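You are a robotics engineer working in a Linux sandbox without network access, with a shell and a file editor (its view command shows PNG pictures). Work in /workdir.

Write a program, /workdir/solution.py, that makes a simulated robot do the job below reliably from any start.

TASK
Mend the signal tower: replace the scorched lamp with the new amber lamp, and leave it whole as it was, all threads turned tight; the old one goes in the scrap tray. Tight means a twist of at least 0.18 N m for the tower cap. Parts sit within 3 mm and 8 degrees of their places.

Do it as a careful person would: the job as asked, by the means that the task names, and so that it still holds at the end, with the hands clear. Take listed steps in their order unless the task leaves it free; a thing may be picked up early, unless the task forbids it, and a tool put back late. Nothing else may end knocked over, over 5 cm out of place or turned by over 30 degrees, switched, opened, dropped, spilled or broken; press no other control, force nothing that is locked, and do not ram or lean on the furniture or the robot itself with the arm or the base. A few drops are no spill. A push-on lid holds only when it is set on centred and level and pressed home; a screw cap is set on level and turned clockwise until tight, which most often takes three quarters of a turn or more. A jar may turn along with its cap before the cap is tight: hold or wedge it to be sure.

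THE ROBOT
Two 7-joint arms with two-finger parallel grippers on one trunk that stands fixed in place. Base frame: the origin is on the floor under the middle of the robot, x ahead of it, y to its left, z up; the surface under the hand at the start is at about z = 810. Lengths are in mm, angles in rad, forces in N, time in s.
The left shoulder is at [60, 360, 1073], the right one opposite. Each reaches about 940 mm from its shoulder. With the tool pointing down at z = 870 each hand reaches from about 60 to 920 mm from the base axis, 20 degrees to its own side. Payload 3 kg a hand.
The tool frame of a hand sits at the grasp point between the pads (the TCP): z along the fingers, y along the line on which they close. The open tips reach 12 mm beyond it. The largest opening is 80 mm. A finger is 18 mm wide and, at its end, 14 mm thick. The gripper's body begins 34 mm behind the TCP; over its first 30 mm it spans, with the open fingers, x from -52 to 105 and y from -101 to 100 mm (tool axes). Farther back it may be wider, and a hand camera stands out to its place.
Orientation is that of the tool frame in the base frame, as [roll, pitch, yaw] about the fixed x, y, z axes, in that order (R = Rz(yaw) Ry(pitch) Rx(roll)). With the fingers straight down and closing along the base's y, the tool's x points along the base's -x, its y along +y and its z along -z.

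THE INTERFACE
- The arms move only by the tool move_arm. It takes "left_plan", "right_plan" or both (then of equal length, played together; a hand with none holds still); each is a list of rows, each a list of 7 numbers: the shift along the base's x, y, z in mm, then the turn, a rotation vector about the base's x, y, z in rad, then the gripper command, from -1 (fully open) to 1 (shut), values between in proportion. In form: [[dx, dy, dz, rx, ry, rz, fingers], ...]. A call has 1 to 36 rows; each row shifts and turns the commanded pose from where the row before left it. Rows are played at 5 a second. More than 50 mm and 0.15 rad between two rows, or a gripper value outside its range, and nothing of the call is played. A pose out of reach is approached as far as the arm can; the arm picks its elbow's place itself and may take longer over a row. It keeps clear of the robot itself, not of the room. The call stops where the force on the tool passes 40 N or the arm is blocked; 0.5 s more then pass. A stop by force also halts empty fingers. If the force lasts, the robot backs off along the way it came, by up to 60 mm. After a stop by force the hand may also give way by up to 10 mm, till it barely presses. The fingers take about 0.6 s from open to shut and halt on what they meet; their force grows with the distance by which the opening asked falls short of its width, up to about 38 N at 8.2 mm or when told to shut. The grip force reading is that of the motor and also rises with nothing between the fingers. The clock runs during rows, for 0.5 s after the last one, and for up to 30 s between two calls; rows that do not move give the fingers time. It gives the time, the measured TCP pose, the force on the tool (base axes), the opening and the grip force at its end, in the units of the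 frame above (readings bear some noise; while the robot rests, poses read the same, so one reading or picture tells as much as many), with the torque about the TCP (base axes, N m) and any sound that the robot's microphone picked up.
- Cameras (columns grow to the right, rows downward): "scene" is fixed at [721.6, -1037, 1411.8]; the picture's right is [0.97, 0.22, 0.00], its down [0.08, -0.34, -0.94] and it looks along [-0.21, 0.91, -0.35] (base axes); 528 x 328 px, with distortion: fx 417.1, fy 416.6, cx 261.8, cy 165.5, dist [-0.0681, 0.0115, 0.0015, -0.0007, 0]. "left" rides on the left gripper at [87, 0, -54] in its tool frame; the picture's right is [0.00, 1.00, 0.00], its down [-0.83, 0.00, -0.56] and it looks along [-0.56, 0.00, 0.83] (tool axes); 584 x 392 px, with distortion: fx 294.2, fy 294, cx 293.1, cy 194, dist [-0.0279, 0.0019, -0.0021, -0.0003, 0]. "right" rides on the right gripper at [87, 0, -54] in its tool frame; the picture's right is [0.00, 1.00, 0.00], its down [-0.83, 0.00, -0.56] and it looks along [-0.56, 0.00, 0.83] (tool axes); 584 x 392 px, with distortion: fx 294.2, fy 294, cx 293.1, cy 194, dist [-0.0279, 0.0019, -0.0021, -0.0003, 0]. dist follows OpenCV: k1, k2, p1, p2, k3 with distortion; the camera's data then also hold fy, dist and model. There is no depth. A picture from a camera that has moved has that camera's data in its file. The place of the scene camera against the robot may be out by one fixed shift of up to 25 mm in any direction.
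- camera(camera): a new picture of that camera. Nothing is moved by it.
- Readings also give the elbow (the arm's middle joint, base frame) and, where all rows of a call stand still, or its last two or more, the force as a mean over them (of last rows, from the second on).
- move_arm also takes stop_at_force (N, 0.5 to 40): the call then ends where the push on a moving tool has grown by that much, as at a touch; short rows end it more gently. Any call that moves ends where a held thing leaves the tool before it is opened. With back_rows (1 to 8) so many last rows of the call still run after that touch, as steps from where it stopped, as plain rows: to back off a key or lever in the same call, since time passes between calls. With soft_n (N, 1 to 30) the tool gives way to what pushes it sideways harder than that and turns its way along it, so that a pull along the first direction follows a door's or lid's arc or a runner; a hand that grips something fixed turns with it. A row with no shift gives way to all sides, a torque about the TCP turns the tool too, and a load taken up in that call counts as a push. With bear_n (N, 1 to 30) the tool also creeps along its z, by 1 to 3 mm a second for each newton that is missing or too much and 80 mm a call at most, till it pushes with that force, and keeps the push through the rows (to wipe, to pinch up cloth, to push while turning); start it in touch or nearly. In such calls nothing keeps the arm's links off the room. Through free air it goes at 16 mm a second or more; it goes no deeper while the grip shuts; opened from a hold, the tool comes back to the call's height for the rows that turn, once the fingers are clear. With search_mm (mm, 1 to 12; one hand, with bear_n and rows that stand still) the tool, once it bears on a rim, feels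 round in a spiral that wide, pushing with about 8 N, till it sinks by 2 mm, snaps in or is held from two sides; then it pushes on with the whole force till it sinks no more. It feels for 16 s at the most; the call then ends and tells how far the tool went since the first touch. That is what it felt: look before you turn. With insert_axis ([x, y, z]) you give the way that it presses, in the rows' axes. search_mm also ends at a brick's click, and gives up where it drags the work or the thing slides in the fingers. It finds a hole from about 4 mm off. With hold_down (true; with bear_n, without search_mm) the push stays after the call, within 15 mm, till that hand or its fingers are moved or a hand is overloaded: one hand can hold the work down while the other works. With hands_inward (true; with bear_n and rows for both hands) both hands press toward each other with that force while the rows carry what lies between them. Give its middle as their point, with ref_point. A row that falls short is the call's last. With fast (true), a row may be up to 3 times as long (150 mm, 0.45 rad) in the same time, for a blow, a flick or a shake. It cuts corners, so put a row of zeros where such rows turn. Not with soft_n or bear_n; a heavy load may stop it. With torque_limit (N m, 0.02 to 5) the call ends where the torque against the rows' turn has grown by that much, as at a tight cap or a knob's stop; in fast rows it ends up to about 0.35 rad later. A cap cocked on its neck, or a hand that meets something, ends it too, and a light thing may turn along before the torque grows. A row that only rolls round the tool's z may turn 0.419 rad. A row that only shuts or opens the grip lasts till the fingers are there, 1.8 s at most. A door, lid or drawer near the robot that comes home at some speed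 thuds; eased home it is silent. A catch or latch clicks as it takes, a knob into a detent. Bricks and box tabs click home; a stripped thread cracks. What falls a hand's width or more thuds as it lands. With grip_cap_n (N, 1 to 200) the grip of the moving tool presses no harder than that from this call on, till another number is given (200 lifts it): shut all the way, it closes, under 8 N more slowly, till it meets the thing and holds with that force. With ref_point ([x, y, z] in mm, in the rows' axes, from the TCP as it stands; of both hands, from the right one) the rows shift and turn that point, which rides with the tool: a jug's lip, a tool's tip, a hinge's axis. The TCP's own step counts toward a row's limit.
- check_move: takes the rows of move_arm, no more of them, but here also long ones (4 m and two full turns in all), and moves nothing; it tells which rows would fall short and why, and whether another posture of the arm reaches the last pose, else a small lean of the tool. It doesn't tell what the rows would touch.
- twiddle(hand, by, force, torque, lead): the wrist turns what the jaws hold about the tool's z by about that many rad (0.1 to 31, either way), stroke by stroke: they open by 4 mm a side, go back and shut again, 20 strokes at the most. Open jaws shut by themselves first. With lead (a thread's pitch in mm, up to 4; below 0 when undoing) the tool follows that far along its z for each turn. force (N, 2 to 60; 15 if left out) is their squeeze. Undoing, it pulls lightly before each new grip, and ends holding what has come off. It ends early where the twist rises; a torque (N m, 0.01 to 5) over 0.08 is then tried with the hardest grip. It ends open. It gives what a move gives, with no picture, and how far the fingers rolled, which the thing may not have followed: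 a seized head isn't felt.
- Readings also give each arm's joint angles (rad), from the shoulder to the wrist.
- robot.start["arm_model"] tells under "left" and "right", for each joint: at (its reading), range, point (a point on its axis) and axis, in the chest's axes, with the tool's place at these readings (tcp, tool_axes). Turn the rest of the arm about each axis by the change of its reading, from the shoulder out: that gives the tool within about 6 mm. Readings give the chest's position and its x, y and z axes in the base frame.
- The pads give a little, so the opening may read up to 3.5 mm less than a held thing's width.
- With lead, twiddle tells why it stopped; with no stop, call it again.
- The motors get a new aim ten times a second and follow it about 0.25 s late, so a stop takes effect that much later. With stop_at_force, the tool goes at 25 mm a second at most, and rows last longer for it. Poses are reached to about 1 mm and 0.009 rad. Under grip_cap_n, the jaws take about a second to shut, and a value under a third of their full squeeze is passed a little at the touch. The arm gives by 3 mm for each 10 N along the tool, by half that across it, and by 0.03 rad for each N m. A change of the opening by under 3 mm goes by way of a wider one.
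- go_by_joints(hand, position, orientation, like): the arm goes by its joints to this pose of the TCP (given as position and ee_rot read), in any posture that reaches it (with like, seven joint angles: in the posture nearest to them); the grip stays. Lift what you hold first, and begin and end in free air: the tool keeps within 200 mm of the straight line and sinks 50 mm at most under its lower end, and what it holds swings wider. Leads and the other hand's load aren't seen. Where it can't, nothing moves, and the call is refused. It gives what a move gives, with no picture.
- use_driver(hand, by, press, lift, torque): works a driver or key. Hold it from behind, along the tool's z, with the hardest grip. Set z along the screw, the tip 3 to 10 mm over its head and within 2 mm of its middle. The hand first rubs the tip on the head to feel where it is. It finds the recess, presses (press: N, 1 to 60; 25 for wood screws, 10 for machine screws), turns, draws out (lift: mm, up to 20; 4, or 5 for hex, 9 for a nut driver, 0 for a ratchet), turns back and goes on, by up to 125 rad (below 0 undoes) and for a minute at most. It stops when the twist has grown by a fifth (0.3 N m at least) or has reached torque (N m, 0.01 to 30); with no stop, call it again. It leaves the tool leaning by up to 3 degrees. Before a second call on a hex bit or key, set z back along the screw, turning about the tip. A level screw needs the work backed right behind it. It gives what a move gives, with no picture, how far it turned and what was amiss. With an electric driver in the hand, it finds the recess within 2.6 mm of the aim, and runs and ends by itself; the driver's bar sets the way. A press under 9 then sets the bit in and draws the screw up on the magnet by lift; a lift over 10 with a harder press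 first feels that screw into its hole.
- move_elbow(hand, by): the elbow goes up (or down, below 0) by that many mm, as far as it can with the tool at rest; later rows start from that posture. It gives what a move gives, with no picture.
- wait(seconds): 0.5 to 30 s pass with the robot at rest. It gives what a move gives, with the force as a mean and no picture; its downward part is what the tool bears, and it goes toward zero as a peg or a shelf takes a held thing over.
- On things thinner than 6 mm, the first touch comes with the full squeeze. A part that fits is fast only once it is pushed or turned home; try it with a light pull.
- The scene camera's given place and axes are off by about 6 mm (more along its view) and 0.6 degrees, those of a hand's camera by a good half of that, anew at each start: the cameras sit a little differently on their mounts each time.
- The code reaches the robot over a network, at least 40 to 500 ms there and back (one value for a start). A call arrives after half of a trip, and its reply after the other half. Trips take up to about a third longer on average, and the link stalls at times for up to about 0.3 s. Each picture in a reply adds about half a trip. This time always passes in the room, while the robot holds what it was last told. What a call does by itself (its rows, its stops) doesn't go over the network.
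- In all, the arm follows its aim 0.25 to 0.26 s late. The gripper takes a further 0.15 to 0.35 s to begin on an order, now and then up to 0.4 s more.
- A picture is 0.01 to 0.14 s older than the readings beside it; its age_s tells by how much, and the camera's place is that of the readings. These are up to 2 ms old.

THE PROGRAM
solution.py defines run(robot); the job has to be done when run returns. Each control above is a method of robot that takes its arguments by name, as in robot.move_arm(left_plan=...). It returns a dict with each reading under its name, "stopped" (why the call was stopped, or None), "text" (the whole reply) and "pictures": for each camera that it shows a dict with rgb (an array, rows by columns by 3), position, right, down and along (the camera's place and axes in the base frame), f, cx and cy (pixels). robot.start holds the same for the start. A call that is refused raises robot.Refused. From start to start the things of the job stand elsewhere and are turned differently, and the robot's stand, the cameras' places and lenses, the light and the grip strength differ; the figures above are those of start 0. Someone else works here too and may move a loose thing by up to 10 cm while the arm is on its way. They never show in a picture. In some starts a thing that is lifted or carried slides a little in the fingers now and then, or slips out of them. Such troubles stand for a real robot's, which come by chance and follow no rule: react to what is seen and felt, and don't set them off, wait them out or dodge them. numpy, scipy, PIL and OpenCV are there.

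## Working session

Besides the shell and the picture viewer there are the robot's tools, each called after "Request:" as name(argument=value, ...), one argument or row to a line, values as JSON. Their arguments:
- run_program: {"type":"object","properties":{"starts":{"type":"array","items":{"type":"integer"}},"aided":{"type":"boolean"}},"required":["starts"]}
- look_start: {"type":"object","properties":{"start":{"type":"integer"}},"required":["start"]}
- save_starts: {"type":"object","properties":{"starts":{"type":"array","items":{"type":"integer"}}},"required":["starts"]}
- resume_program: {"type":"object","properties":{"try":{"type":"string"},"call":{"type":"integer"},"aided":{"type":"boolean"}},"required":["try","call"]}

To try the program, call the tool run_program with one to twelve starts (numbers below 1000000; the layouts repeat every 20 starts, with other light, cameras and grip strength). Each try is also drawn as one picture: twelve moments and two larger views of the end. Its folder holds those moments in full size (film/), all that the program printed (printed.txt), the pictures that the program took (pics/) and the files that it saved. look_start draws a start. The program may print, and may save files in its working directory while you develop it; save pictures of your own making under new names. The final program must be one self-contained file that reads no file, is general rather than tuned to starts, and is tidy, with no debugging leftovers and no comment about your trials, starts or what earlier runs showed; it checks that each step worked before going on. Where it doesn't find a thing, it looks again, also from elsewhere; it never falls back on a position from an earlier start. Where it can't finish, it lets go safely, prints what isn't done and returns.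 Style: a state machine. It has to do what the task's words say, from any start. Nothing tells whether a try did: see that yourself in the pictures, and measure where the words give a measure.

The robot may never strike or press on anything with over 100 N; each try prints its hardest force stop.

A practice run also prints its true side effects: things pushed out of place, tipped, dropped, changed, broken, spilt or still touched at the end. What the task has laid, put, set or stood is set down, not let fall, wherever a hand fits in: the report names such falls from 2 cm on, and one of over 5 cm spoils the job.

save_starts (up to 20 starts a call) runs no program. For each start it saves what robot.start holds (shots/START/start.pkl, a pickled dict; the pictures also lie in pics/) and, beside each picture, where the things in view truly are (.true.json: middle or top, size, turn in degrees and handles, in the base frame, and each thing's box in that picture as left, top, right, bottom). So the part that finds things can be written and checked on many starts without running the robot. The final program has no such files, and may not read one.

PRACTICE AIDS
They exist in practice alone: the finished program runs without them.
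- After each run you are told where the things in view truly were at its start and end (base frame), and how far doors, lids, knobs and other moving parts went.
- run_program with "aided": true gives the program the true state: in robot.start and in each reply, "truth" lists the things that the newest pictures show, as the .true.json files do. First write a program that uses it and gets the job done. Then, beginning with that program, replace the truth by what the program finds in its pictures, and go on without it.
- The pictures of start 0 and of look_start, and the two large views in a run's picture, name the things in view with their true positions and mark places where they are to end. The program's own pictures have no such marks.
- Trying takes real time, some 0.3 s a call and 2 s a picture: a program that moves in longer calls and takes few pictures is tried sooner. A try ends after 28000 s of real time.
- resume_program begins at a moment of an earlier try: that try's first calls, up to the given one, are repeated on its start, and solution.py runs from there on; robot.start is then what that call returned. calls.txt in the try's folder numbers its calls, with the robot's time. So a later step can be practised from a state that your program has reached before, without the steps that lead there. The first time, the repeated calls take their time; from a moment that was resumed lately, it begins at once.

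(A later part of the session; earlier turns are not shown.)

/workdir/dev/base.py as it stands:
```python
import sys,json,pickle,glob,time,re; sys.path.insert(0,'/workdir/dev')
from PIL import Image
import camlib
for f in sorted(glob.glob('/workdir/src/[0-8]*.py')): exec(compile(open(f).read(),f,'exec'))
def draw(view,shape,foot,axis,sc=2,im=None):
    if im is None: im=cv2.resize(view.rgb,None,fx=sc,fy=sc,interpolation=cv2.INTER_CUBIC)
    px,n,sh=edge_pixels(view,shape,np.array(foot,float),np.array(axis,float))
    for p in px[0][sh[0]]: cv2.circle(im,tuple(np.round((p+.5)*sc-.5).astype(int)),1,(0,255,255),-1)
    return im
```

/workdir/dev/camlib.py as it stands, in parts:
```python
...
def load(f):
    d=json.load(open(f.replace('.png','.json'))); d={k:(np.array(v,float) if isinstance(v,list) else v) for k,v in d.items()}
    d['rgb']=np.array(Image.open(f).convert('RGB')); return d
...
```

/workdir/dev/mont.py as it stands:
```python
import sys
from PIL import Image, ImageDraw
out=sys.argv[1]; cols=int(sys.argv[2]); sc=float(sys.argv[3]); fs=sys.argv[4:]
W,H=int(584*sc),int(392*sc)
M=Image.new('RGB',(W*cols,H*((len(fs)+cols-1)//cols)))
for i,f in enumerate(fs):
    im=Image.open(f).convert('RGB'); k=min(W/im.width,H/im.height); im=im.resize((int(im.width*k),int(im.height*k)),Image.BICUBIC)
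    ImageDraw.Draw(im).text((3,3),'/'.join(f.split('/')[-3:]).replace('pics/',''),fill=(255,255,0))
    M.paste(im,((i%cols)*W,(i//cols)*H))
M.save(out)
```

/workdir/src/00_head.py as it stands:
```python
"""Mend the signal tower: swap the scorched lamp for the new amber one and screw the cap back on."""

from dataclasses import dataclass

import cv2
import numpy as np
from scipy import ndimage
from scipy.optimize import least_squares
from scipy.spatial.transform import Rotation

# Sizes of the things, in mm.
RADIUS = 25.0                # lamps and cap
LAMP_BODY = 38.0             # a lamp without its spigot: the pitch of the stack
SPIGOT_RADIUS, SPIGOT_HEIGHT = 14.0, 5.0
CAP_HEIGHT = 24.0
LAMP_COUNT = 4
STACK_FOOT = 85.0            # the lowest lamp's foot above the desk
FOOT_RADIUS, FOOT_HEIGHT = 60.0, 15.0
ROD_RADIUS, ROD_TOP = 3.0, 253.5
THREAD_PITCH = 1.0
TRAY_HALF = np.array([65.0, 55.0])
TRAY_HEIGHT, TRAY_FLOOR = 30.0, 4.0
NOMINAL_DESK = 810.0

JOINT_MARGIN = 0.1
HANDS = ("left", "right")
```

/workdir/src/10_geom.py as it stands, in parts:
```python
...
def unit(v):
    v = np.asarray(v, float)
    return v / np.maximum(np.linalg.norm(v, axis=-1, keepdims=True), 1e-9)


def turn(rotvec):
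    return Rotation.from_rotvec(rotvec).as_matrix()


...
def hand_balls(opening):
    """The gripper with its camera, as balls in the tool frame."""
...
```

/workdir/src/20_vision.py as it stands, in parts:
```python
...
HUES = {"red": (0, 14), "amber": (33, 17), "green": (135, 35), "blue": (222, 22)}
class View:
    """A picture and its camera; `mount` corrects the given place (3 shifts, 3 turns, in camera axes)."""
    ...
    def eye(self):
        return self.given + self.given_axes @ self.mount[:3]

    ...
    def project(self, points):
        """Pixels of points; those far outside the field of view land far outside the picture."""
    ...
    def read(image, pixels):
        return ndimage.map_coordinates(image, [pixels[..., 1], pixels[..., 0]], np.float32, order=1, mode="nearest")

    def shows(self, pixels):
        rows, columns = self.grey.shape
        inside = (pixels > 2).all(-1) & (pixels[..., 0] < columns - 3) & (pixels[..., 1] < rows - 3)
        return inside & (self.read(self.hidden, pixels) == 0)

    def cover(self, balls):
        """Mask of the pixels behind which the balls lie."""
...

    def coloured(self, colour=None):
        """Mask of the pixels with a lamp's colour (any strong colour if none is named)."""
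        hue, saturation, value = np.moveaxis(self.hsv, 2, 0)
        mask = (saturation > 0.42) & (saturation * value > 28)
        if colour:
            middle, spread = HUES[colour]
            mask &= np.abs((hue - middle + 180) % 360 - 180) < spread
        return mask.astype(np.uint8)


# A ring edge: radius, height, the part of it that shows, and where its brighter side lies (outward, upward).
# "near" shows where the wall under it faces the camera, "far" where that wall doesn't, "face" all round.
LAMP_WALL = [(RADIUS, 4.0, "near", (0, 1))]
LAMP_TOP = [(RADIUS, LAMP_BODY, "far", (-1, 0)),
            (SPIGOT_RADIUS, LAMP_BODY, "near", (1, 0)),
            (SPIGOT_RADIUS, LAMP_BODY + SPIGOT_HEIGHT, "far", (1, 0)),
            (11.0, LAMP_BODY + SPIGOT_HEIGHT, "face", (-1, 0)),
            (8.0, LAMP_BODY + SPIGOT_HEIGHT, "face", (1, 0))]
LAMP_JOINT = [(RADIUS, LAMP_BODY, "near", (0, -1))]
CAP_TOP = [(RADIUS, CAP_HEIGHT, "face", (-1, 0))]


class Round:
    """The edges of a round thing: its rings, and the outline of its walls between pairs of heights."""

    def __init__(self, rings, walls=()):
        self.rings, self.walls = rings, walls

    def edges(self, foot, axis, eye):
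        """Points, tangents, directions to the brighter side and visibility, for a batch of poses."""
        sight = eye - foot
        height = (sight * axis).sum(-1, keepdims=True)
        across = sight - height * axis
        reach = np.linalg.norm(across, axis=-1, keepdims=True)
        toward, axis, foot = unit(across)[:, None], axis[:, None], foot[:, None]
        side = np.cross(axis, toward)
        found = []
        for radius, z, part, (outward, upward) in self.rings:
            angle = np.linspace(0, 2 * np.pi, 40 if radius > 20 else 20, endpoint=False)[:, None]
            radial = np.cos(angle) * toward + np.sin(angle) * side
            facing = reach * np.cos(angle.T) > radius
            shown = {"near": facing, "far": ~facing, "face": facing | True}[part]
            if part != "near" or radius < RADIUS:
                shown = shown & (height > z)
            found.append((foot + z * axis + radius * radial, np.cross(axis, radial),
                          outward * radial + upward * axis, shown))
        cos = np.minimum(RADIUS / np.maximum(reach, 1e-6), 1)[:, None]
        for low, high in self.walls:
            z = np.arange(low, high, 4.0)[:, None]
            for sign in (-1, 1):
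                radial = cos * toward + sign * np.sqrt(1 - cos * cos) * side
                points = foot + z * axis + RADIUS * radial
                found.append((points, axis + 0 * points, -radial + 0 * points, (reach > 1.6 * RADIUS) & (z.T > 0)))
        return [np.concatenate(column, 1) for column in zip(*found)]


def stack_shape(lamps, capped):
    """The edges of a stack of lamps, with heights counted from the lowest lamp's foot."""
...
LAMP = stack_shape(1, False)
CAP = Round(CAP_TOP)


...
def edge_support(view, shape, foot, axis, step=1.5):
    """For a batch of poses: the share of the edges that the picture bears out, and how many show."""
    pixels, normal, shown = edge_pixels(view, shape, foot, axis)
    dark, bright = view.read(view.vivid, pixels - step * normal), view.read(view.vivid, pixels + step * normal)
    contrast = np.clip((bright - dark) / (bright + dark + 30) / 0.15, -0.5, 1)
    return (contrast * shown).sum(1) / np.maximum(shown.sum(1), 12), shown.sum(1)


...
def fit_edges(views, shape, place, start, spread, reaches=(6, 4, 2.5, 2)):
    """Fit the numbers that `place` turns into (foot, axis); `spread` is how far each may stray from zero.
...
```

View /workdir/dev/m.png

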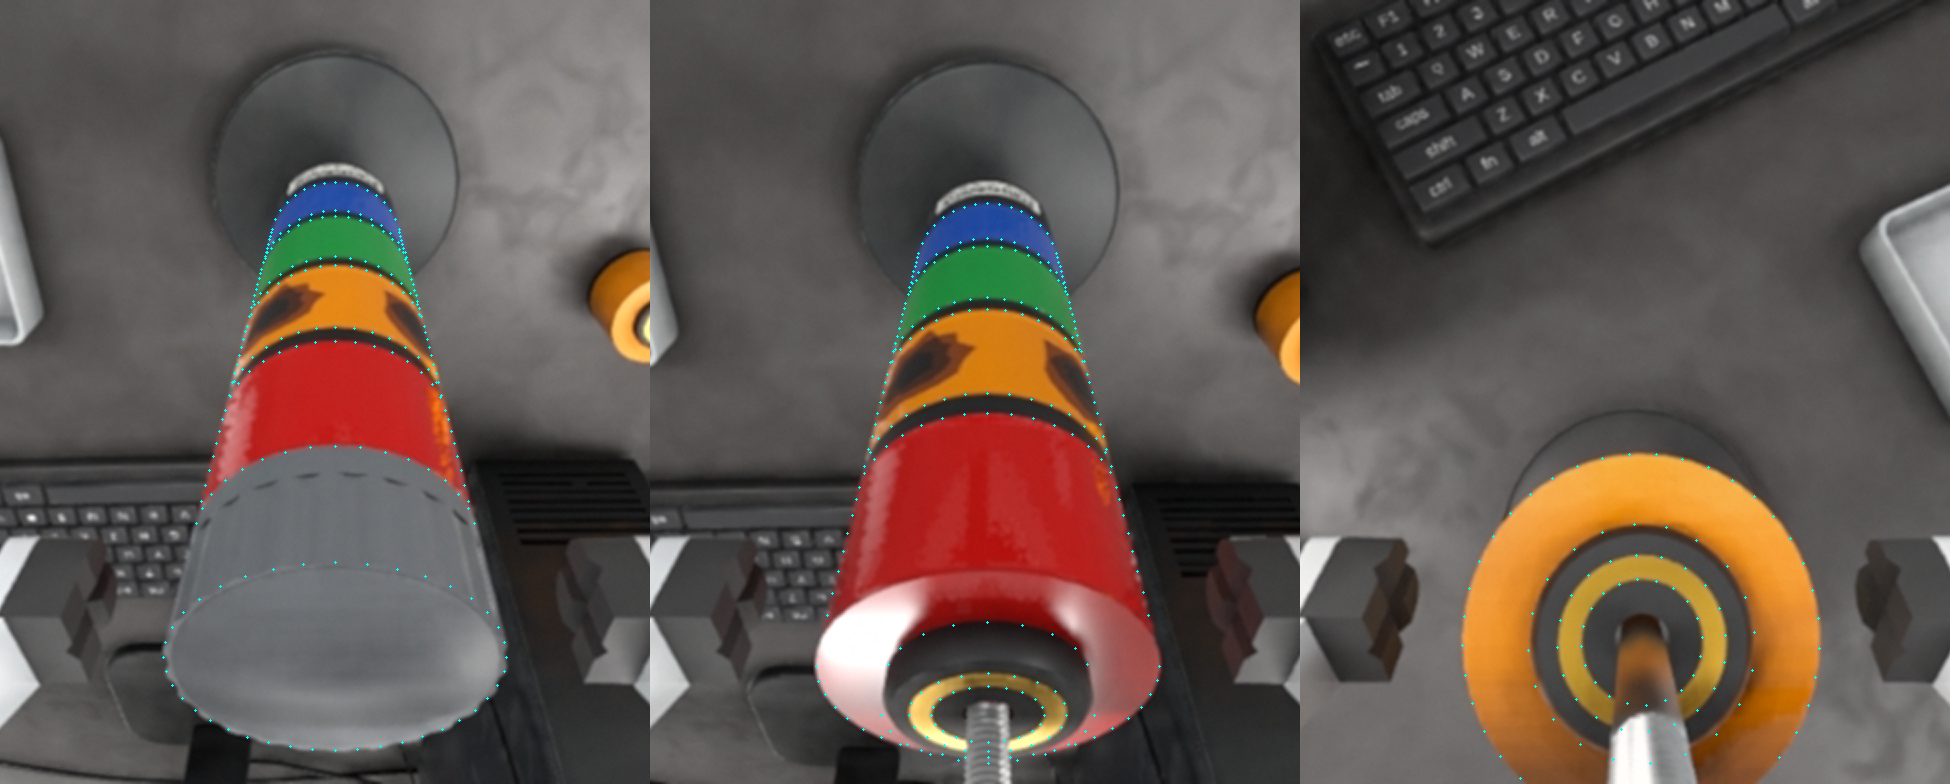

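```bash
cd /workdir; python3 - <<'E'
import pickle,numpy as np
for s in (0,1,5):
    d=pickle.load(open(f'shots/{s}/start.pkl','rb'))
    if s==0:
      for h in ('left','right'): print(h,d['arm_model'][h]['range'],d['arm_model'][h]['axis'],d['arm_model'][h]['point'])
    print(d['left_position'],d['right_position'],d['left_joint angles'],d['right_joint angles'],d['chest position'])
E
grep -n "go \|joints " runs/005_start0/printed.txt | cut -c1-260 | head -30
```

```text
left [[-2.86234, 2.86234], [-1.72788, 1.72788], [-2.86234, 2.86234], [0.10472, 3.03687], [-2.86234, 2.86234], [-0.57596, 3.12414], [-3.64774, 2.07694]] [[0.0, 0.0, -1.0], [0.0644, 0.9979, 0.0], [0.1845, -0.0119, -0.9828], [0.1175, 0.993, 0.01], [-0.9893, 0.1162, 0.0882], [0.1167, 0.9932, 0.0], [0.0001, 0.0, 1.0]] [[60.0, 360.0, 0.0], [60.0, 360.0, 0.0], [1.7, 363.8, 310.6], [82.2, 354.1, 325.8], [469.2, 307.8, 374.1], [469.2, 307.8, 374.1], [556.6, 297.5, 267.1]]
right [[-2.86234, 2.86234], [-1.72788, 1.72788], [-2.86234, 2.86234], [0.10472, 3.03687], [-2.86234, 2.86234], [-0.57596, 3.12414], [-3.64774, 2.07694]] [[0.0, 0.0, 1.0], [-0.3937, 0.9192, 0.0], [-0.1287, -0.0551, 0.9902], [-0.4737, 0.8806, -0.0125], [0.8744, 0.4686, -0.126], [-0.4723, 0.8814, 0.0001], [0.0001, 0.0001, -1.0]] [[60.0, -360.0, 0.0], [60.0, -360.0, 0.0], [19.3, -377.4, 312.9], [91.2, -338.6, 324.4], [435.7, -152.8, 357.8], [435.7, -152.8, 357.8], [513.2, -111.3, 250.9]]
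[556.9, 297.3, 1240.1] [513.4, -111.4, 1223.7] [0.065, -0.187, 0.054, 1.845, 0.01, 1.482, 0.117] [0.405, -0.14, 0.089, 1.838, 0.012, 1.445, 0.492] [0.1, 0.1, 1073.0]
[594.0, 210.5, 1289.3] [622.3, -295.8, 1258.4] [0.14, 0.021, 0.136, 1.48, -0.003, 1.641, 0.274] [0.072, 0.035, 0.044, 1.545, -0.002, 1.562, 0.115] [-0.1, -0.0, 1073.0]
[445.6, 191.7, 1325.1] [630.4, -249.5, 1240.1] [0.225, -0.372, 0.14, 1.799, 0.051, 1.71, 0.361] [0.122, 0.075, 0.073, 1.541, -0.005, 1.525, 0.195] [-0.0, 0.2, 1072.9]
3:go left t=109.3 pos=[579.8, 79.7, 1099.3] err=[-0.2 -0.3 -0.7] F=[0.7, -0.1, -1.0] M=[0.02, 0.0, 0.02] w=49.3 gf=38.1 q=[0.274, 0.11, 0.23, 1.861, -0.026, 1.173, 0.515] stop=None
4:go left t=110.1 pos=[580.0, 80.0, 1119.1] err=[ 0.   0.  -0.9] F=[0.6, 0.2, -0.2] M=[0.0, 0.03, 0.01] w=49.3 gf=38.0 q=[0.274, 0.099, 0.23, 1.822, -0.023, 1.22, 0.511] stop=None
8:go left t=115.5 pos=[480.7, 358.9, 1119.3] err=[ 0.7 -1.1 -0.7] F=[-0.1, 0.1, 0.6] M=[0.0, 0.03, 0.04] w=49.3 gf=38.1 q=[0.059, -0.424, -0.051, 2.382, -0.021, 1.182, 0.021] stop=None
9:go left t=118.0 pos=[479.8, 362.9, 851.0] err=[-0.2  2.9  1. ] F=[0.3, 0.2, -1.4] M=[-0.01, -0.01, 0.01] w=49.3 gf=37.9 q=[0.058, 0.084, -0.061, 2.667, 0.019, 0.389, -0.021] stop=None
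10:go left t=119.5 pos=[479.7, 360.7, 838.5] err=[-0.3  0.7 13.5] F=[-0.5, 0.7, 0.0] M=[-0.01, 0.03, 0.0] w=49.3 gf=37.7 q=[0.059, 0.122, -0.058, 2.665, 0.024, 0.353, -0.019] stop=stopped in row 1 (left hand): the force on the tool changed by as much as was as
12:go left t=121.6 pos=[480.1, 359.7, 899.9] err=[ 0.1 -0.3 -0.1] F=[0.3, 0.0, 0.4] M=[-0.01, -0.02, -0.02] w=79.6 gf=0.1 q=[0.061, -0.063, -0.061, 2.663, -0.005, 0.538, 0.005] stop=None
14:go left t=123.5 pos=[479.9, 359.2, 1148.9] err=[-0.1 -0.8 -1.1] F=[0.1, 1.0, 0.0] M=[-0.04, -0.04, -0.01] w=79.6 gf=0.1 q=[0.054, -0.442, -0.045, 2.321, -0.019, 1.257, 0.019] stop=None
15:joints left t=128.4 pos=[519.7, 149.8, 1199.9] err=[-0.3 -0.2 -0.1] F=[0.0, -0.4, 0.3] M=[0.0, 0.01, -0.01] w=79.6 gf=0.1 q=[0.719, -0.527, -0.302, 2.553, -0.278, 0.319, -3.007] stop=None
16:go left t=129.5 pos=[579.5, 79.8, 1121.3] err=[-0.5 -0.2  1.3] F=[0.7, 0.5, 1.4] M=[-0.04, 0.03, -0.05] w=79.6 gf=0.1 q=[0.787, -0.14, -0.319, 2.421, -0.229, 0.072, -2.953] stop=None
17:go left t=130.8 pos=[543.0, 99.9, 1039.1] err=[ 0.5 -0.  -0.3] F=[1.4, 0.5, 0.4] M=[-0.02, -0.01, 0.0] w=79.6 gf=0.1 q=[0.241, -0.08, 0.168, 2.613, -0.386, -0.19, -2.805] stop=None
18:go left t=133.9 pos=[580.3, 80.4, 996.0] err=[ 0.3  0.4 -1. ] F=[-0.9, -0.4, -0.1] M=[0.01, 0.0, 0.03] w=79.6 gf=0.0 q=[0.22, 0.138, 0.325, 2.498, 0.229, -0.279, -3.351] stop=None
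19:go left t=134.7 pos=[580.0, 80.7, 997.0] err=[0.  0.7 0. ] F=[0.2, -0.4, 0.2] M=[-0.01, -0.01, -0.03] w=79.6 gf=0.1 q=[0.222, 0.134, 0.323, 2.498, 0.23, -0.276, -3.353] stop=None
21:go left t=139.8 pos=[580.1, 80.1, 1109.7] err=[ 0.1  0.1 -0.3] F=[0.3, 0.7, -0.2] M=[0.02, 0.01, 0.01] w=49.5 gf=37.5 q=[0.419, -0.117, 0.084, 2.438, 0.072, 0.033, -3.192] stop=None
24:go left t=140.7 pos=[580.0, 80.1, 1100.0] err=[0.  0.1 0. ] F=[-0.3, -0.6, -0.7] M=[-0.01, 0.01, 0.01] w=49.5 gf=37.2 q=[0.422, -0.099, 0.082, 2.449, 0.072, 0.005, -3.194] stop=None
25:go left t=141.5 pos=[580.1, 80.1, 1100.3] err=[0.1 0.1 0.3] F=[0.5, 0.2, -0.4] M=[0.03, 0.03, -0.02] w=49.5 gf=38.1 q=[0.422, -0.099, 0.082, 2.449, 0.072, 0.007, -3.194] stop=None
27:go left t=143.3 pos=[580.2, 79.8, 1081.6] err=[ 0.2 -0.2 21.6] F=[-0.6, 0.4, -0.1] M=[0.02, -0.01, 0.04] w=49.5 gf=38.0 q=[0.429, -0.063, 0.077, 2.463, 0.072, -0.044, -3.194] stop=stopped in row 1 (left hand): the force on the tool changed by as much as was
29:go left t=144.0 pos=[580.0, 79.6, 1099.4] err=[-0.2 -0.2 -0.6] F=[0.7, -0.6, -1.5] M=[0.01, -0.01, -0.04] w=49.5 gf=37.7 q=[0.428, -0.098, 0.077, 2.449, 0.065, 0.005, -3.187] stop=None
30:go left t=144.8 pos=[579.9, 81.1, 1100.1] err=[-0.1  0.1  0.1] F=[-0.3, 0.2, -0.6] M=[-0.02, -0.04, 0.01] w=49.5 gf=37.6 q=[0.431, -0.101, 0.072, 2.45, 0.072, 0.007, -3.194] stop=None
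31:go left t=145.6 pos=[580.0, 81.3, 1100.5] err=[0.  0.3 0.5] F=[0.3, 0.6, -0.1] M=[0.03, 0.0, 0.0] w=49.5 gf=37.8 q=[0.435, -0.101, 0.068, 2.45, 0.077, 0.007, -3.199] stop=None
33:go left t=147.9 pos=[579.8, 80.9, 1058.8] err=[-0.2 -0.1 -1.2] F=[-0.4, -0.4, -0.1] M=[0.02, 0.02, -0.02] w=49.5 gf=37.8 q=[0.469, -0.019, 0.045, 2.482, 0.113, -0.106, -3.232] stop=None
35:go left t=148.6 pos=[579.5, 80.4, 1100.0] err=[-0.3 -0.5  0. ] F=[0.2, 0.0, -1.6] M=[0.0, -0.02, 0.01] w=49.5 gf=37.6 q=[0.44, -0.101, 0.063, 2.45, 0.058, 0.007, -3.182] stop=None
36:go left t=149.4 pos=[580.3, 82.2, 1100.4] err=[0.3 0.2 0.4] F=[1.5, -0.3, -0.5] M=[0.02, 0.03, -0.02] w=49.5 gf=38.1 q=[0.45, -0.101, 0.052, 2.45, 0.073, 0.007, -3.199] stop=None
37:go left t=150.2 pos=[579.7, 82.2, 1100.2] err=[-0.3  0.2  0.2] F=[-0.7, 0.2, -0.3] M=[0.03, 0.02, -0.03] w=49.5 gf=38.3 q=[0.449, -0.103, 0.052, 2.452, 0.072, 0.005, -3.197] stop=None
39:go left t=152.0 pos=[579.9, 82.0, 1081.7] err=[-0.1  0.  21.7] F=[-0.1, -0.6, 0.0] M=[-0.02, 0.01, -0.01] w=49.5 gf=37.7 q=[0.464, -0.066, 0.042, 2.468, 0.084, -0.045, -3.208] stop=stopped in row 1 (left hand): the force on the tool changed by as much as wa
41:go left t=152.8 pos=[580.7, 82.0, 1099.6] err=[ 0.8  0.  -0.4] F=[-0.2, -0.7, -0.7] M=[-0.01, 0.0, -0.01] w=49.5 gf=37.4 q=[0.457, -0.099, 0.044, 2.45, 0.07, 0.007, -3.196] stop=None
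42:go left t=153.5 pos=[579.4, 83.0, 1100.4] err=[-0.6  0.   0.4] F=[-0.2, 0.2, -1.4] M=[0.03, -0.01, 0.05] w=49.5 gf=37.7 q=[0.459, -0.105, 0.042, 2.454, 0.07, 0.007, -3.196] stop=None
43:go left t=154.3 pos=[580.4, 83.0, 1100.0] err=[0.4 0.  0. ] F=[-0.7, 0.3, -0.6] M=[0.02, 0.02, 0.03] w=49.5 gf=38.3 q=[0.461, -0.101, 0.038, 2.452, 0.073, 0.005, -3.201] stop=None
45:go left t=156.1 pos=[579.2, 82.3, 1081.9] err=[-0.8 -0.7 21.9] F=[-0.4, -0.5, -1.0] M=[0.02, 0.01, 0.03] w=49.5 gf=38.1 q=[0.475, -0.07, 0.03, 2.47, 0.082, -0.044, -3.208] stop=stopped in row 1 (left hand): the force on the tool changed by as much as was as
47:go left t=157.0 pos=[579.4, 83.1, 1099.9] err=[ 0.2  0.8 -0.1] F=[0.2, -0.5, 0.1] M=[0.02, 0.02, 0.03] w=49.5 gf=38.0 q=[0.469, -0.103, 0.031, 2.456, 0.07, 0.003, -3.197] stop=None
48:go left t=157.8 pos=[580.1, 83.8, 1099.7] err=[ 0.1 -0.2 -0.3] F=[-0.6, -0.5, 0.0] M=[0.03, 0.0, 0.04] w=49.5 gf=37.6 q=[0.471, -0.103, 0.028, 2.454, 0.072, 0.005, -3.203] stop=None
```

```bash
cd /workdir; python3 dev/mont.py dev/m.png 3 1.0 shots/{0,1,3,10,13,15}/pics/000_right.png shots/{1,10,13}/pics/000_scene.png
```

```text
(no output)
```

View /workdir/dev/m.png

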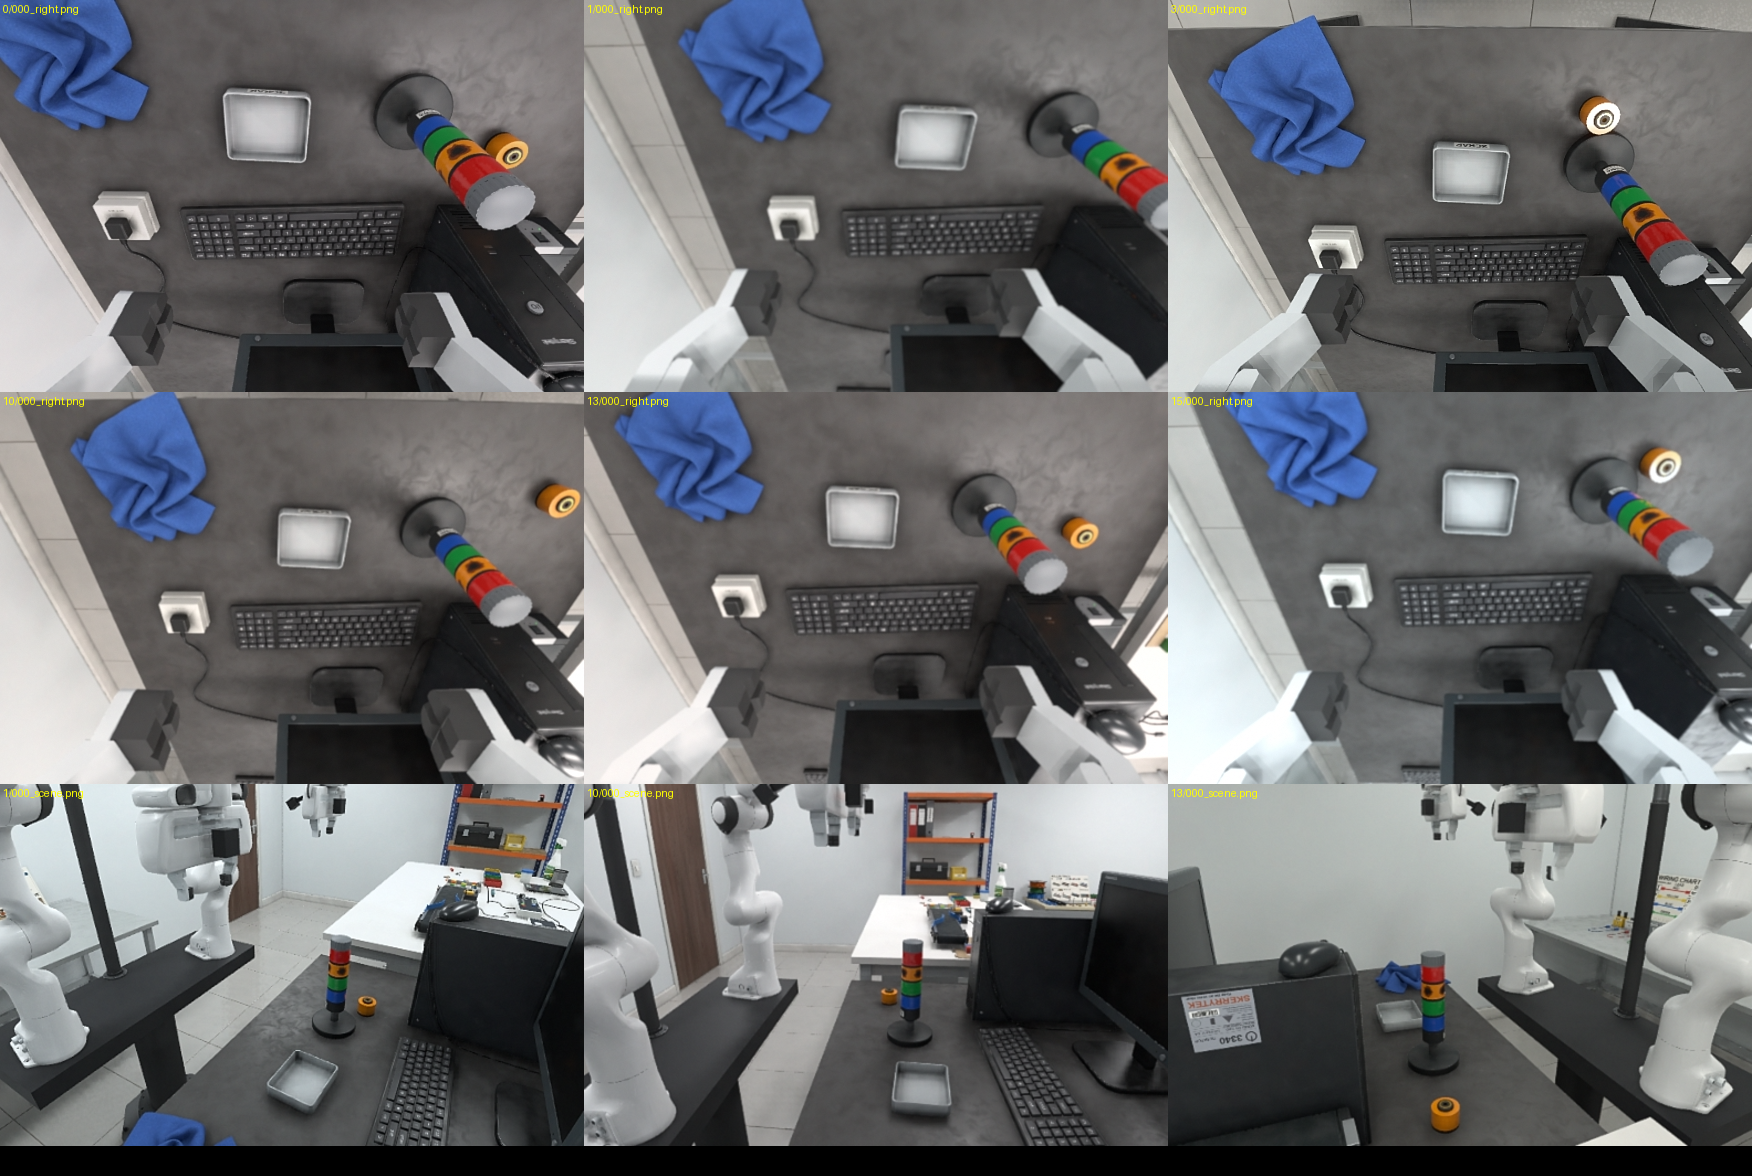

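```bash
cd /workdir; python3 - <<'E'
import re
s=open('src/00_head.py').read()
s=s.replace("SPIGOT_RADIUS, SPIGOT_HEIGHT = 14.0, 5.0\nCAP_HEIGHT = 24.0","SPIGOT_RADIUS, SPIGOT_HEIGHT = 15.0, 5.0\nCAP_HEIGHT, CAP_RIM = 24.0, 21.8")
s=s.replace("from dataclasses import dataclass\n","import copy\nfrom dataclasses import dataclass\n")
open('src/00_head.py','w').write(s)
s=open('src/20_vision.py').read()
a=s.index("# A ring edge"); b=s.index("class Round")
s=s[:a]+'''# A ring edge: radius, height, the part of it that shows, and where its brighter side lies (outward, upward).
# "wall" shows where the wall faces the camera and "crest" there too, but only from below its height.
# From above its height "face" shows all round, "near" where the wall faces the camera, "far" elsewhere.
LAMP_WALL = [(RADIUS, 5.2, "wall", (0, 1))]
LAMP_JOINT = [(RADIUS, LAMP_BODY - 0.4, "wall", (0, -1))]
LAMP_TOP = [(RADIUS, LAMP_BODY, "far", (-1, 0)),
            (RADIUS, LAMP_BODY, "crest", (0, -1)),
            (SPIGOT_RADIUS, LAMP_BODY, "near", (1, 0)),
            (SPIGOT_RADIUS, LAMP_BODY + SPIGOT_HEIGHT, "far", (1, 0)),
            (11.1, LAMP_BODY + SPIGOT_HEIGHT, "face", (-1, 0)),
            (7.9, LAMP_BODY + SPIGOT_HEIGHT, "face", (1, 0))]
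CAP_WALL = [(RADIUS, 0.0, "wall", (0, 1))]
CAP_TOP = [(RADIUS, CAP_RIM, "far", (-1, 0)), (RADIUS, CAP_RIM, "crest", (0, -1))]


'''+s[b:]
s=s.replace('''            shown = {"near": facing, "far": ~facing, "face": facing | True}[part]
            if part != "near" or radius < RADIUS:
                shown = shown & (height > z)
''','''            above = height > z
            shown = {"wall": facing, "crest": facing & ~above, "face": above & (facing | True),
                     "near": above & facing, "far": above & ~facing}[part]
''')
s=s.replace("CAP = Round(CAP_TOP)\n",'''CAP = Round(CAP_WALL + CAP_TOP, [(2, CAP_RIM)])


class Rim:
    """The outer edge of the tray's rim; its axis is the direction of the long sides."""

    @staticmethod
    def edges(foot, axis, eye):
        across = np.cross(UP, axis)[:, None]
        foot, axis, found = foot[:, None] + TRAY_HEIGHT * UP, axis[:, None], []
        for out, along, (depth, length) in ((axis, across, TRAY_HALF), (across, axis, TRAY_HALF[::-1])):
            for sign in (-1, 1):
                points = foot + sign * depth * out + np.linspace(10 - length, length - 10, 20)[:, None] * along
                found.append((points, along + 0 * points, -sign * out + 0 * points, np.ones(points.shape[:2], bool)))
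        return [np.concatenate(column, 1) for column in zip(*found)]
''')
s=s.replace('''    def coloured(self''','''    def behind(self, balls):
        """The same view, with what the balls cover left out."""
        view = copy.copy(self)
        view.hidden = self.hidden | self.cover(balls)
        return view

    def coloured(self''')
open('src/20_vision.py','w').write(s)
E
cat > src/30_find.py <<'E'


# ---------------------------------------------------------------- finding things

CELL = 4.0
GRID = np.stack(np.meshgrid(np.arange(100, 1100, CELL), np.arange(-800, 800, CELL), indexing="ij"), -1)


def overhead(view, image, z):
    """An image redrawn on the grid at the level z, and the cells that it shows."""
    pixels = view.project(np.dstack([GRID, np.full(GRID.shape[:2], z)]))
    return view.read(image, pixels), view.shows(pixels)


def at_cells(values, xy):
    """Values of the grid at these places."""
    cells = np.moveaxis((xy - GRID[0, 0]) / CELL, -1, 0)
    return ndimage.map_coordinates(values, cells, order=1, mode="nearest")


def peaks(score, least, count):
    """Cells of the highest local maxima."""
    score, found = score.copy(), []
    while len(found) < count and score.max() > least:
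        cell = np.unravel_index(score.argmax(), score.shape)
        found.append(cell)
        score[np.linalg.norm(GRID - GRID[cell], axis=-1) < 30] = least
    return found


def best_nearby(views, shape, foot, axes, reach, step):
    """Of the poses on a level grid round `foot`, with any of the axes, the one that the views bear out best."""
    offsets = np.arange(-reach, reach + step / 2, step)
    shifts = np.stack(np.meshgrid(offsets, offsets, [0.0]), -1).reshape(-1, 3)
    feet, axes = np.repeat(foot + shifts, len(axes), 0), np.tile(axes, (len(shifts), 1))
    best = sum(edge_support(view, shape, feet, axes, 2.0)[0] for view in views).argmax()
    return feet[best], axes[best]


def fit_standing(views, shape, foot, spread):
    """Foot of an upright thing near the given one, and the share of its edges found."""
    shift, share = fit_edges(views, shape, lambda x: (foot + x, UP), np.zeros(3), spread)
    return foot + shift, share


def wall_points(foot, axis, eye):
    """Points on the side of a lamp that faces the eye."""
    toward = unit(np.cross(axis, np.cross(eye - foot, axis)))
    angle, z = (a.reshape(-1, 1) for a in np.meshgrid(np.linspace(-1, 1, 13), np.linspace(11, 32, 6)))
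    return foot + z * axis + RADIUS * (np.cos(angle) * toward + np.sin(angle) * np.cross(axis, toward))


def read_lamp(views, foot):
    """Colour of the lamp that stands here (None if there is none) and the share of its side that is burnt dark."""
    shares, dark = {colour: [] for colour in HUES}, []
    for view in views:
        pixels = view.project(wall_points(foot, UP, view.eye))
        pixels = pixels[view.shows(pixels)]
        if len(pixels) > 30:
            for colour in HUES:
                shares[colour].append(view.read(view.coloured(colour), pixels).mean())
            value = view.read(view.hsv[..., 2], pixels)
            dark.append((value < 0.5 * np.percentile(value, 80)).mean())
    if not dark:
        return None, 0.0
    colour = max(shares, key=lambda name: np.mean(shares[name]))
    return colour if np.mean(shares[colour]) > 0.3 else None, np.mean(dark)


def find_tower(views):
    """Foot of the stack of lamps: where a column of strong colours stands in all the views."""
    score = 0
    for view in views:
        mask = view.coloured()
        for z in NOMINAL_DESK + STACK_FOOT + np.linspace(12, LAMP_COUNT * LAMP_BODY - 12, 8):
            coloured, shown = overhead(view, mask, z)
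            score = score + shown * (coloured - 0.4)
    for cell in peaks(ndimage.gaussian_filter(score, 2.5), 2.5, 4):
        foot, shape = np.append(GRID[cell], NOMINAL_DESK + STACK_FOOT), stack_shape(LAMP_COUNT, True)
        for view in views:
            near = fit_standing([view], shape, best_nearby([view], shape, foot, [UP], 24, 3)[0], [5, 5, 1])
            colours = {read_lamp([view], near[0] + level * LAMP_BODY * UP)[0] for level in range(LAMP_COUNT)}
            if near[1] > 0.5 and len(colours - {None}) >= LAMP_COUNT - 1:
                return near[0]
    return None


def calibrate(views, mounts, foot):
    """Fit the mounts of the hand cameras (in place) and the stack's foot together."""
    def place(x):
        for i, mount in enumerate(mounts):
            mount[:] = x[3 + 6 * i:9 + 6 * i]
        return foot + x[:3], UP

    spread = [20.0] * 3 + ([3.0] * 3 + [0.006] * 3) * len(mounts)
    x, share = fit_edges(views, stack_shape(LAMP_COUNT, True), place, np.concatenate([np.zeros(3), *mounts]),
                         spread, (14, 9, 6, 4, 2.5, 2))
    return place(x)[0], share


def bare_desk(views, tower, desk):
    """Cells that several views show as the plain surface on which the tower stands."""
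    votes = np.zeros(GRID.shape[:2], int)
    round_tower = np.abs(np.linalg.norm(GRID - tower[:2], axis=-1) - FOOT_RADIUS - 45) < 35
    for view in views:
        tone, shown = overhead(view, np.log(view.grey + 10), desk)
        shown &= overhead(view, view.coloured(), desk)[0] == 0
        plain = shown & (ndimage.gaussian_gradient_magnitude(tone, 0.8) < 0.035)
        if (plain & round_tower).sum() > 300:
            usual = np.median(tone[plain & round_tower])
            plain = ndimage.binary_opening(plain & (tone > usual - 0.45) & (tone < usual + 0.5), iterations=2)
            labels, count = ndimage.label(plain)
            votes += (np.bincount(labels[plain & round_tower], minlength=count + 1) > 40)[labels]
    return votes >= 2


def fit_tray(views, foot, axis):
    """Foot and long axis of the tray near the given ones, and the share of its rim found."""
    def place(x):
        return foot + [x[0], x[1], 0], turn(x[2] * UP) @ axis

    x, share = fit_edges(views, Rim, place, np.zeros(3), [10, 10, 0.2])
    return (*place(x), share)


def find_tray(view, desk):
    """Foot and long axis of the tray: a rectangle that is lighter than the desk on all four sides."""
    tone, shown = overhead(view, np.log(view.grey + 10), desk + TRAY_HEIGHT)
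    tone[~shown] = np.median(tone[shown]) if shown.any() else 0
    local = np.stack(np.meshgrid(*[np.arange(-26, 27) * CELL] * 2, indexing="ij"), -1)
    angles, scores = np.radians(np.arange(0, 180, 7.5)), []
    for angle in angles:
        uv = local @ turn(angle * UP)[:2, :2]
        sides = []
        for i in (0, 1):
            for sign in (-1, 1):
                beyond, along = sign * uv[..., i] - TRAY_HALF[i], np.abs(uv[..., 1 - i]) < TRAY_HALF[1 - i] - 8
                inner, outer = along & (np.abs(beyond + 6) < 6), along & (np.abs(beyond - 8) < 6)
                sides.append(cv2.filter2D(tone, -1, inner / inner.sum() - outer / outer.sum()))
        scores.append(np.min(sides, 0))
    for cell in peaks(np.max(scores, 0), 0.05, 4):
        angle = angles[np.argmax([score[cell] for score in scores])]
        foot, axis, share = fit_tray([view], np.append(GRID[cell], desk), turn(angle * UP)[:, 0])
        if share > 0.65 and edge_support(view, Rim, foot, axis)[1][0] > 60:
            return foot, axis
    return None
E
cat > dev/f1.py <<'E'
exec(open('dev/base.py').read())
def start_views(s):
    d=pickle.load(open(f'shots/{s}/start.pkl','rb')); vs={}
    for c in ('left','right','scene'):
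        v=View(d['pictures'][c],np.zeros(6))
        if c!='scene':
            R=Rotation.from_euler('xyz',d[c+'_ee_rot']).as_matrix(); b=hand_balls(80); b=b[b[:,2]>-35]
            v=v.behind(np.column_stack([b[:,:3]@R.T+d[c+'_position'],b[:,3]+1.5]))
        vs[c]=v
    T={}
    for c in vs: T.update({t['name']:t for t in json.load(open(f'shots/{s}/pics/000_{c}.true.json'))['things'] if 'box' in t})
    return d,vs,T
if __name__=='__main__':
  ims=[]
  for s in range(20):
    d,vs,T=start_views(s); t0=time.time()
    f=find_tower(list(vs.values())); t1=time.time()
    tr=[find_tray(vs[c],810) for c in ('left','right')]; t2=time.time()
    print(s,None if f is None else (f-np.r_[T['blue lamp']['centre'][:2],895]).round(1),round(t1-t0,1),[None if x is None else ((x[0]-T['scrap tray']['centre'])[:2].round(1).tolist(),round(np.degrees(np.arctan2(x[1][1],x[1][0])))) for x in tr],round(t2-t1,1),
       [(c,round(float(k),2)) for c,k in (read_lamp([vs['left'],vs['right']],f+[0,0,38*i]) for i in range(4))])
    ims.append(bare_desk([vs['left'],vs['right']]*2,f,810).astype(np.uint8)[::-1,::-1]*255)
  Image.fromarray(np.vstack([np.hstack(ims[i:i+4]) for i in range(0,20,4)])).save('dev/m.png')
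E
time python3 dev/f1.py
```

```text
0 [-3.7 -0.4 -3.5] 1.9 [None, ([1.6, -2.5], 87)] 3.7 [('blue', 0.04), ('green', 0.03), ('amber', 0.22), ('red', 0.03)]Traceback (most recent call last):
  File "/workdir/dev/f1.py", line 19, in <module>
    print(s,None if f is None else (f-np.r_[T['blue lamp']['centre'][:2],895]).round(1),round(t1-t0,1),[None if x is None else ((x[0]-T['scrap tray']['centre'])[:2].round(1).tolist(),round(np.degrees(np.arctan2(x[1][1],x[1][0])))) for x in tr],round(t2-t1,1),
                                                                                                                                      ~^^^^^^^^^^^^^^
KeyError: 'scrap tray'

real	0m13.357s
user	0m12.601s
sys	0m0.626s
```

View /workdir/dev/m.png

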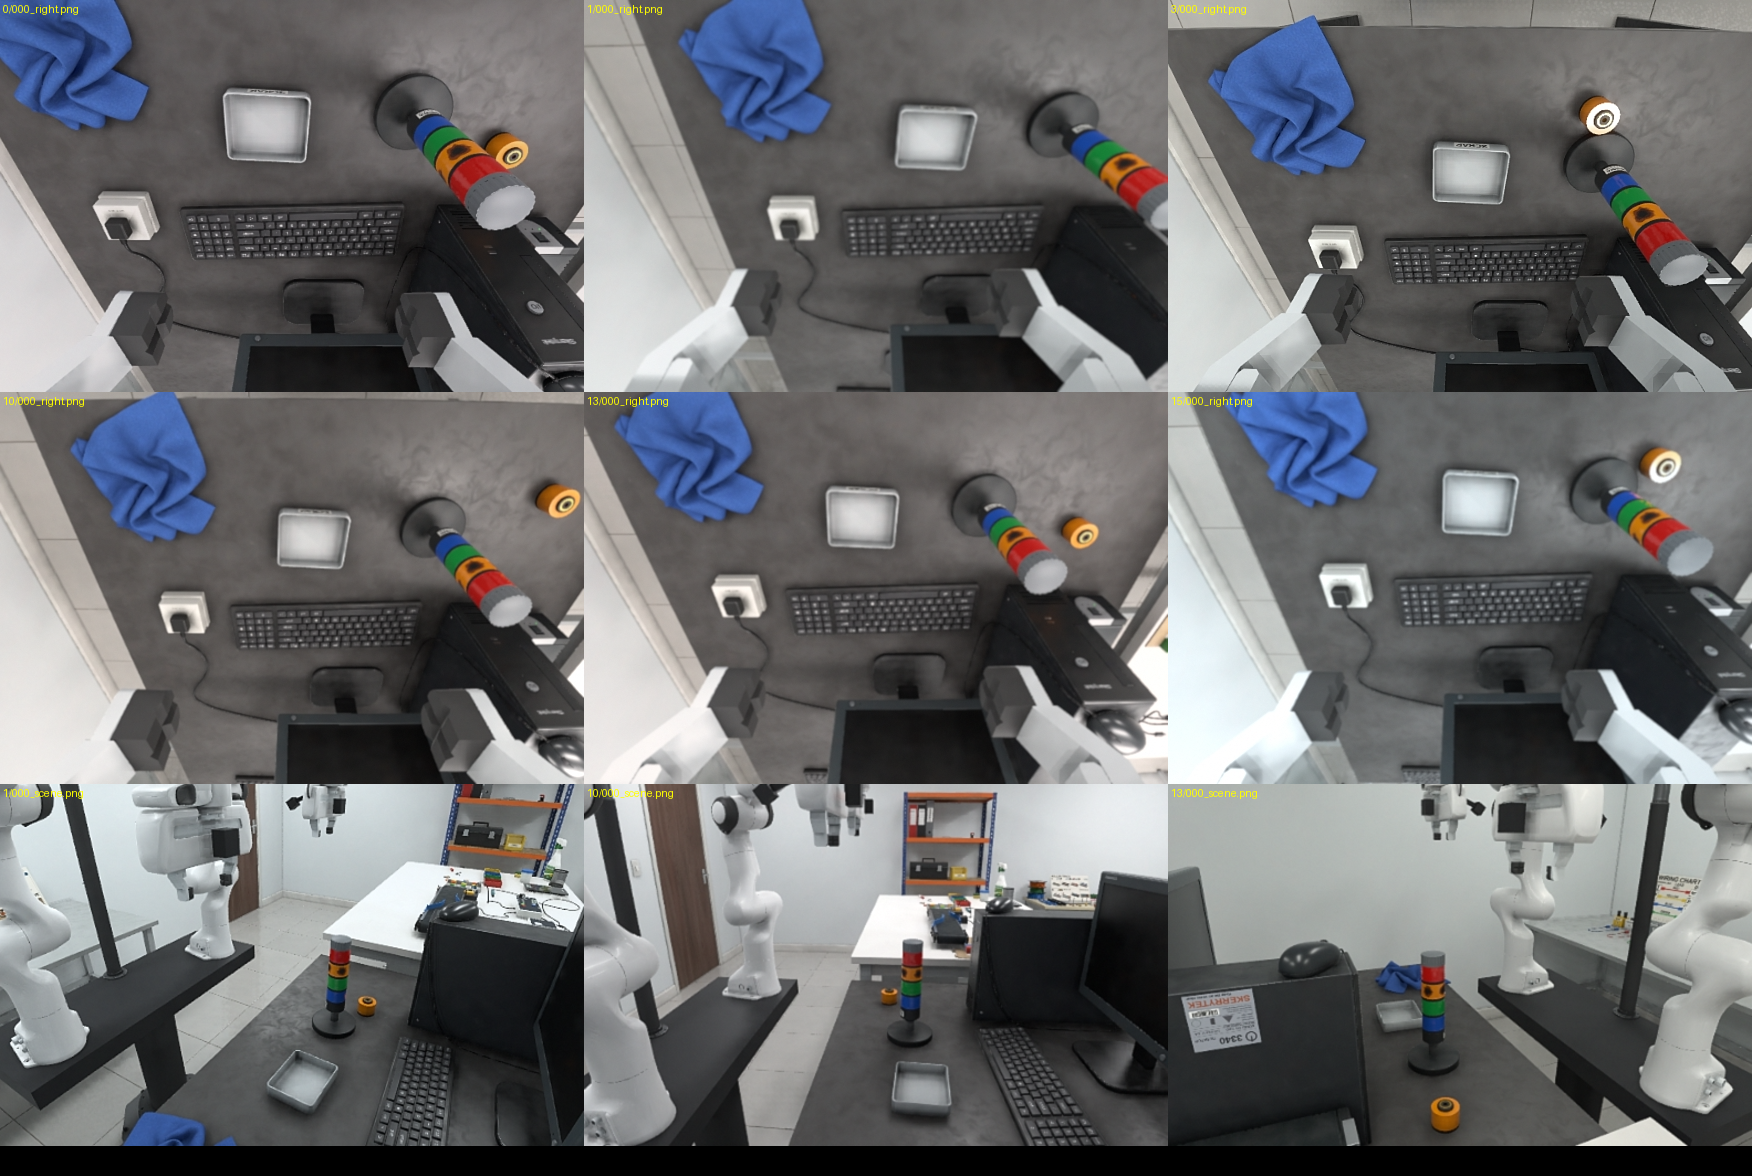

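```bash
cd /workdir; python3 - <<'E'
import json,collections
c=collections.Counter()
for s in range(20):
    for t in json.load(open(f'shots/{s}/pics/000_right.true.json'))['things']:
        if 'box' in t: c[(t['name'],tuple(t['size']))]+=1
print(c)
E
sed -i "s/T\['scrap tray'\]/[t for n,t in T.items() if 'tray' in n][0]/" dev/f1.py; time python3 dev/f1.py
```

```text
0 [-3.7 -0.4 -3.5] 1.3 [None, ([1.6, -2.5], 87)] 3.1 [('blue', 0.04), ('green', 0.03), ('amber', 0.22), ('red', 0.03)]Traceback (most recent call last):
  File "<stdin>", line 5, in <module>
KeyError: 'size'
Traceback (most recent call last):
  File "/workdir/dev/f1.py", line 19, in <module>
    print(s,None if f is None else (f-np.r_[T['blue lamp']['centre'][:2],895]).round(1),round(t1-t0,1),[None if x is None else ((x[0]-[t for n,t in T.items() if 'tray' in n][0]['centre'])[:2].round(1).tolist(),round(np.degrees(np.arctan2(x[1][1],x[1][0])))) for x in tr],round(t2-t1,1),
                                                                                                                                      ~~~~~~~~~~~~~~~~~~~~~~~~~~~~~~~~~~~~~~~^^^
IndexError: list index out of range

real	0m9.549s
user	0m9.366s
sys	0m0.396s
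```

```bash
cd /workdir; python3 - <<'E'
import json,collections
c=collections.Counter()
for s in range(20):
    for t in json.load(open(f'shots/{s}/pics/000_right.true.json'))['things']:
        c[(t['name'],tuple(t.get('size',())),'box' in t)]+=1
for k in c: print(k,c[k])
print([t for t in json.load(open(f'shots/1/pics/000_right.true.json'))['things']])
E
```

```text
('blue lamp', (50.0, 50.0, 43.0), True) 20
('green lamp', (50.0, 50.0, 43.0), True) 20
('amber lamp', (50.0, 50.0, 43.0), True) 18
('red lamp', (50.0, 50.0, 43.0), True) 19
('tower cap', (50.0, 50.0, 24.0), True) 19
('scorched lamp', (50.0, 50.0, 43.0), True) 20
('scrap tray', (120.0, 100.0), False) 20
('near mouse wheel', (), False) 8
('near mouse', (110.0, 61.0, 39.0), True) 11
('near computer button', (), True) 16
('scrap tray', (130.0, 110.0, 30.0), True) 5
('stabiliser button', (), True) 3
('signal tower base', (120.0, 120.0, 253.0), True) 2
('amber lamp', (50.0, 50.0, 43.0), False) 2
('near mouse', (110.0, 61.0, 39.0), False) 3
('red lamp', (50.0, 50.0, 43.0), False) 1
('tower cap', (50.0, 50.0, 24.0), False) 1
('near mouse wheel', (), True) 7
[{'name': 'blue lamp', 'centre': [730.0, 30.0, 916.0], 'size': [50.0, 50.0, 43.0], 'yaw': -90.0, 'tilt': 0, 'foot_top_z': [895.0, 938.0], 'box': [485, 129, 528, 166]}, {'name': 'green lamp', 'centre': [730.0, 30.0, 954.0], 'size': [50.0, 50.0, 43.0], 'yaw': -90.0, 'tilt': 0, 'foot_top_z': [933.0, 976.0], 'box': [499, 139, 546, 178]}, {'name': 'amber lamp', 'centre': [790.0, 134.0, 831.0], 'size': [50.0, 50.0, 43.0], 'yaw': -175.0, 'tilt': 0, 'foot_top_z': [810.0, 853.0]}, {'name': 'red lamp', 'centre': [730.0, 30.0, 1030.0], 'size': [50.0, 50.0, 43.0], 'yaw': -90.0, 'tilt': 0, 'foot_top_z': [1009.0, 1052.0], 'box': [532, 166, 594, 213]}, {'name': 'tower cap',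 'centre': [730.0, 30.0, 1059.0], 'size': [50.0, 50.0, 24.0], 'yaw': -90.0, 'tilt': 0, 'foot_top_z': [1047.0, 1071.0], 'box': [552, 182, 597, 229]}, {'name': 'scorched lamp', 'centre': [730.0, 30.0, 992.0], 'size': [50.0, 50.0, 43.0], 'yaw': -90.0, 'tilt': 0, 'foot_top_z': [971.0, 1014.0], 'box': [514, 151, 570, 195]}, {'name': 'scrap tray', 'top': [750.0, -200.0, 814.0], 'size': [120.0, 100.0], 'yaw': -93.0}, {'name': 'near mouse wheel', 'centre': [950.0, 164.0, 1142.0], 'moves': 'turns', 'axis': [0.79, -0.62, 0.0], 'pivot': [950.0, 164.0, 1142.0], 'now': 0.0, 'shut_open': [0.0, 360.0]}, {'name': 'near computer button', 'centre': [908.0, 158.0, 1048.0], 'handles': [[906.0, 158.0, 1048.0]], 'moves': 'slides', 'axis': [1.0, 0.0, 0.0], 'now': -0.0, 'shut_open': [0.0, 2.0], 'box': [586, 289, 596, 300]}, {'name': 'near mouse', 'centre': [968.0, 187.0, 1137.0], 'size': [110.0, 61.0, 39.0], 'yaw': -128.0, 'tilt': 0, 'foot_top_z': [1118.0, 1156.0]}]
```

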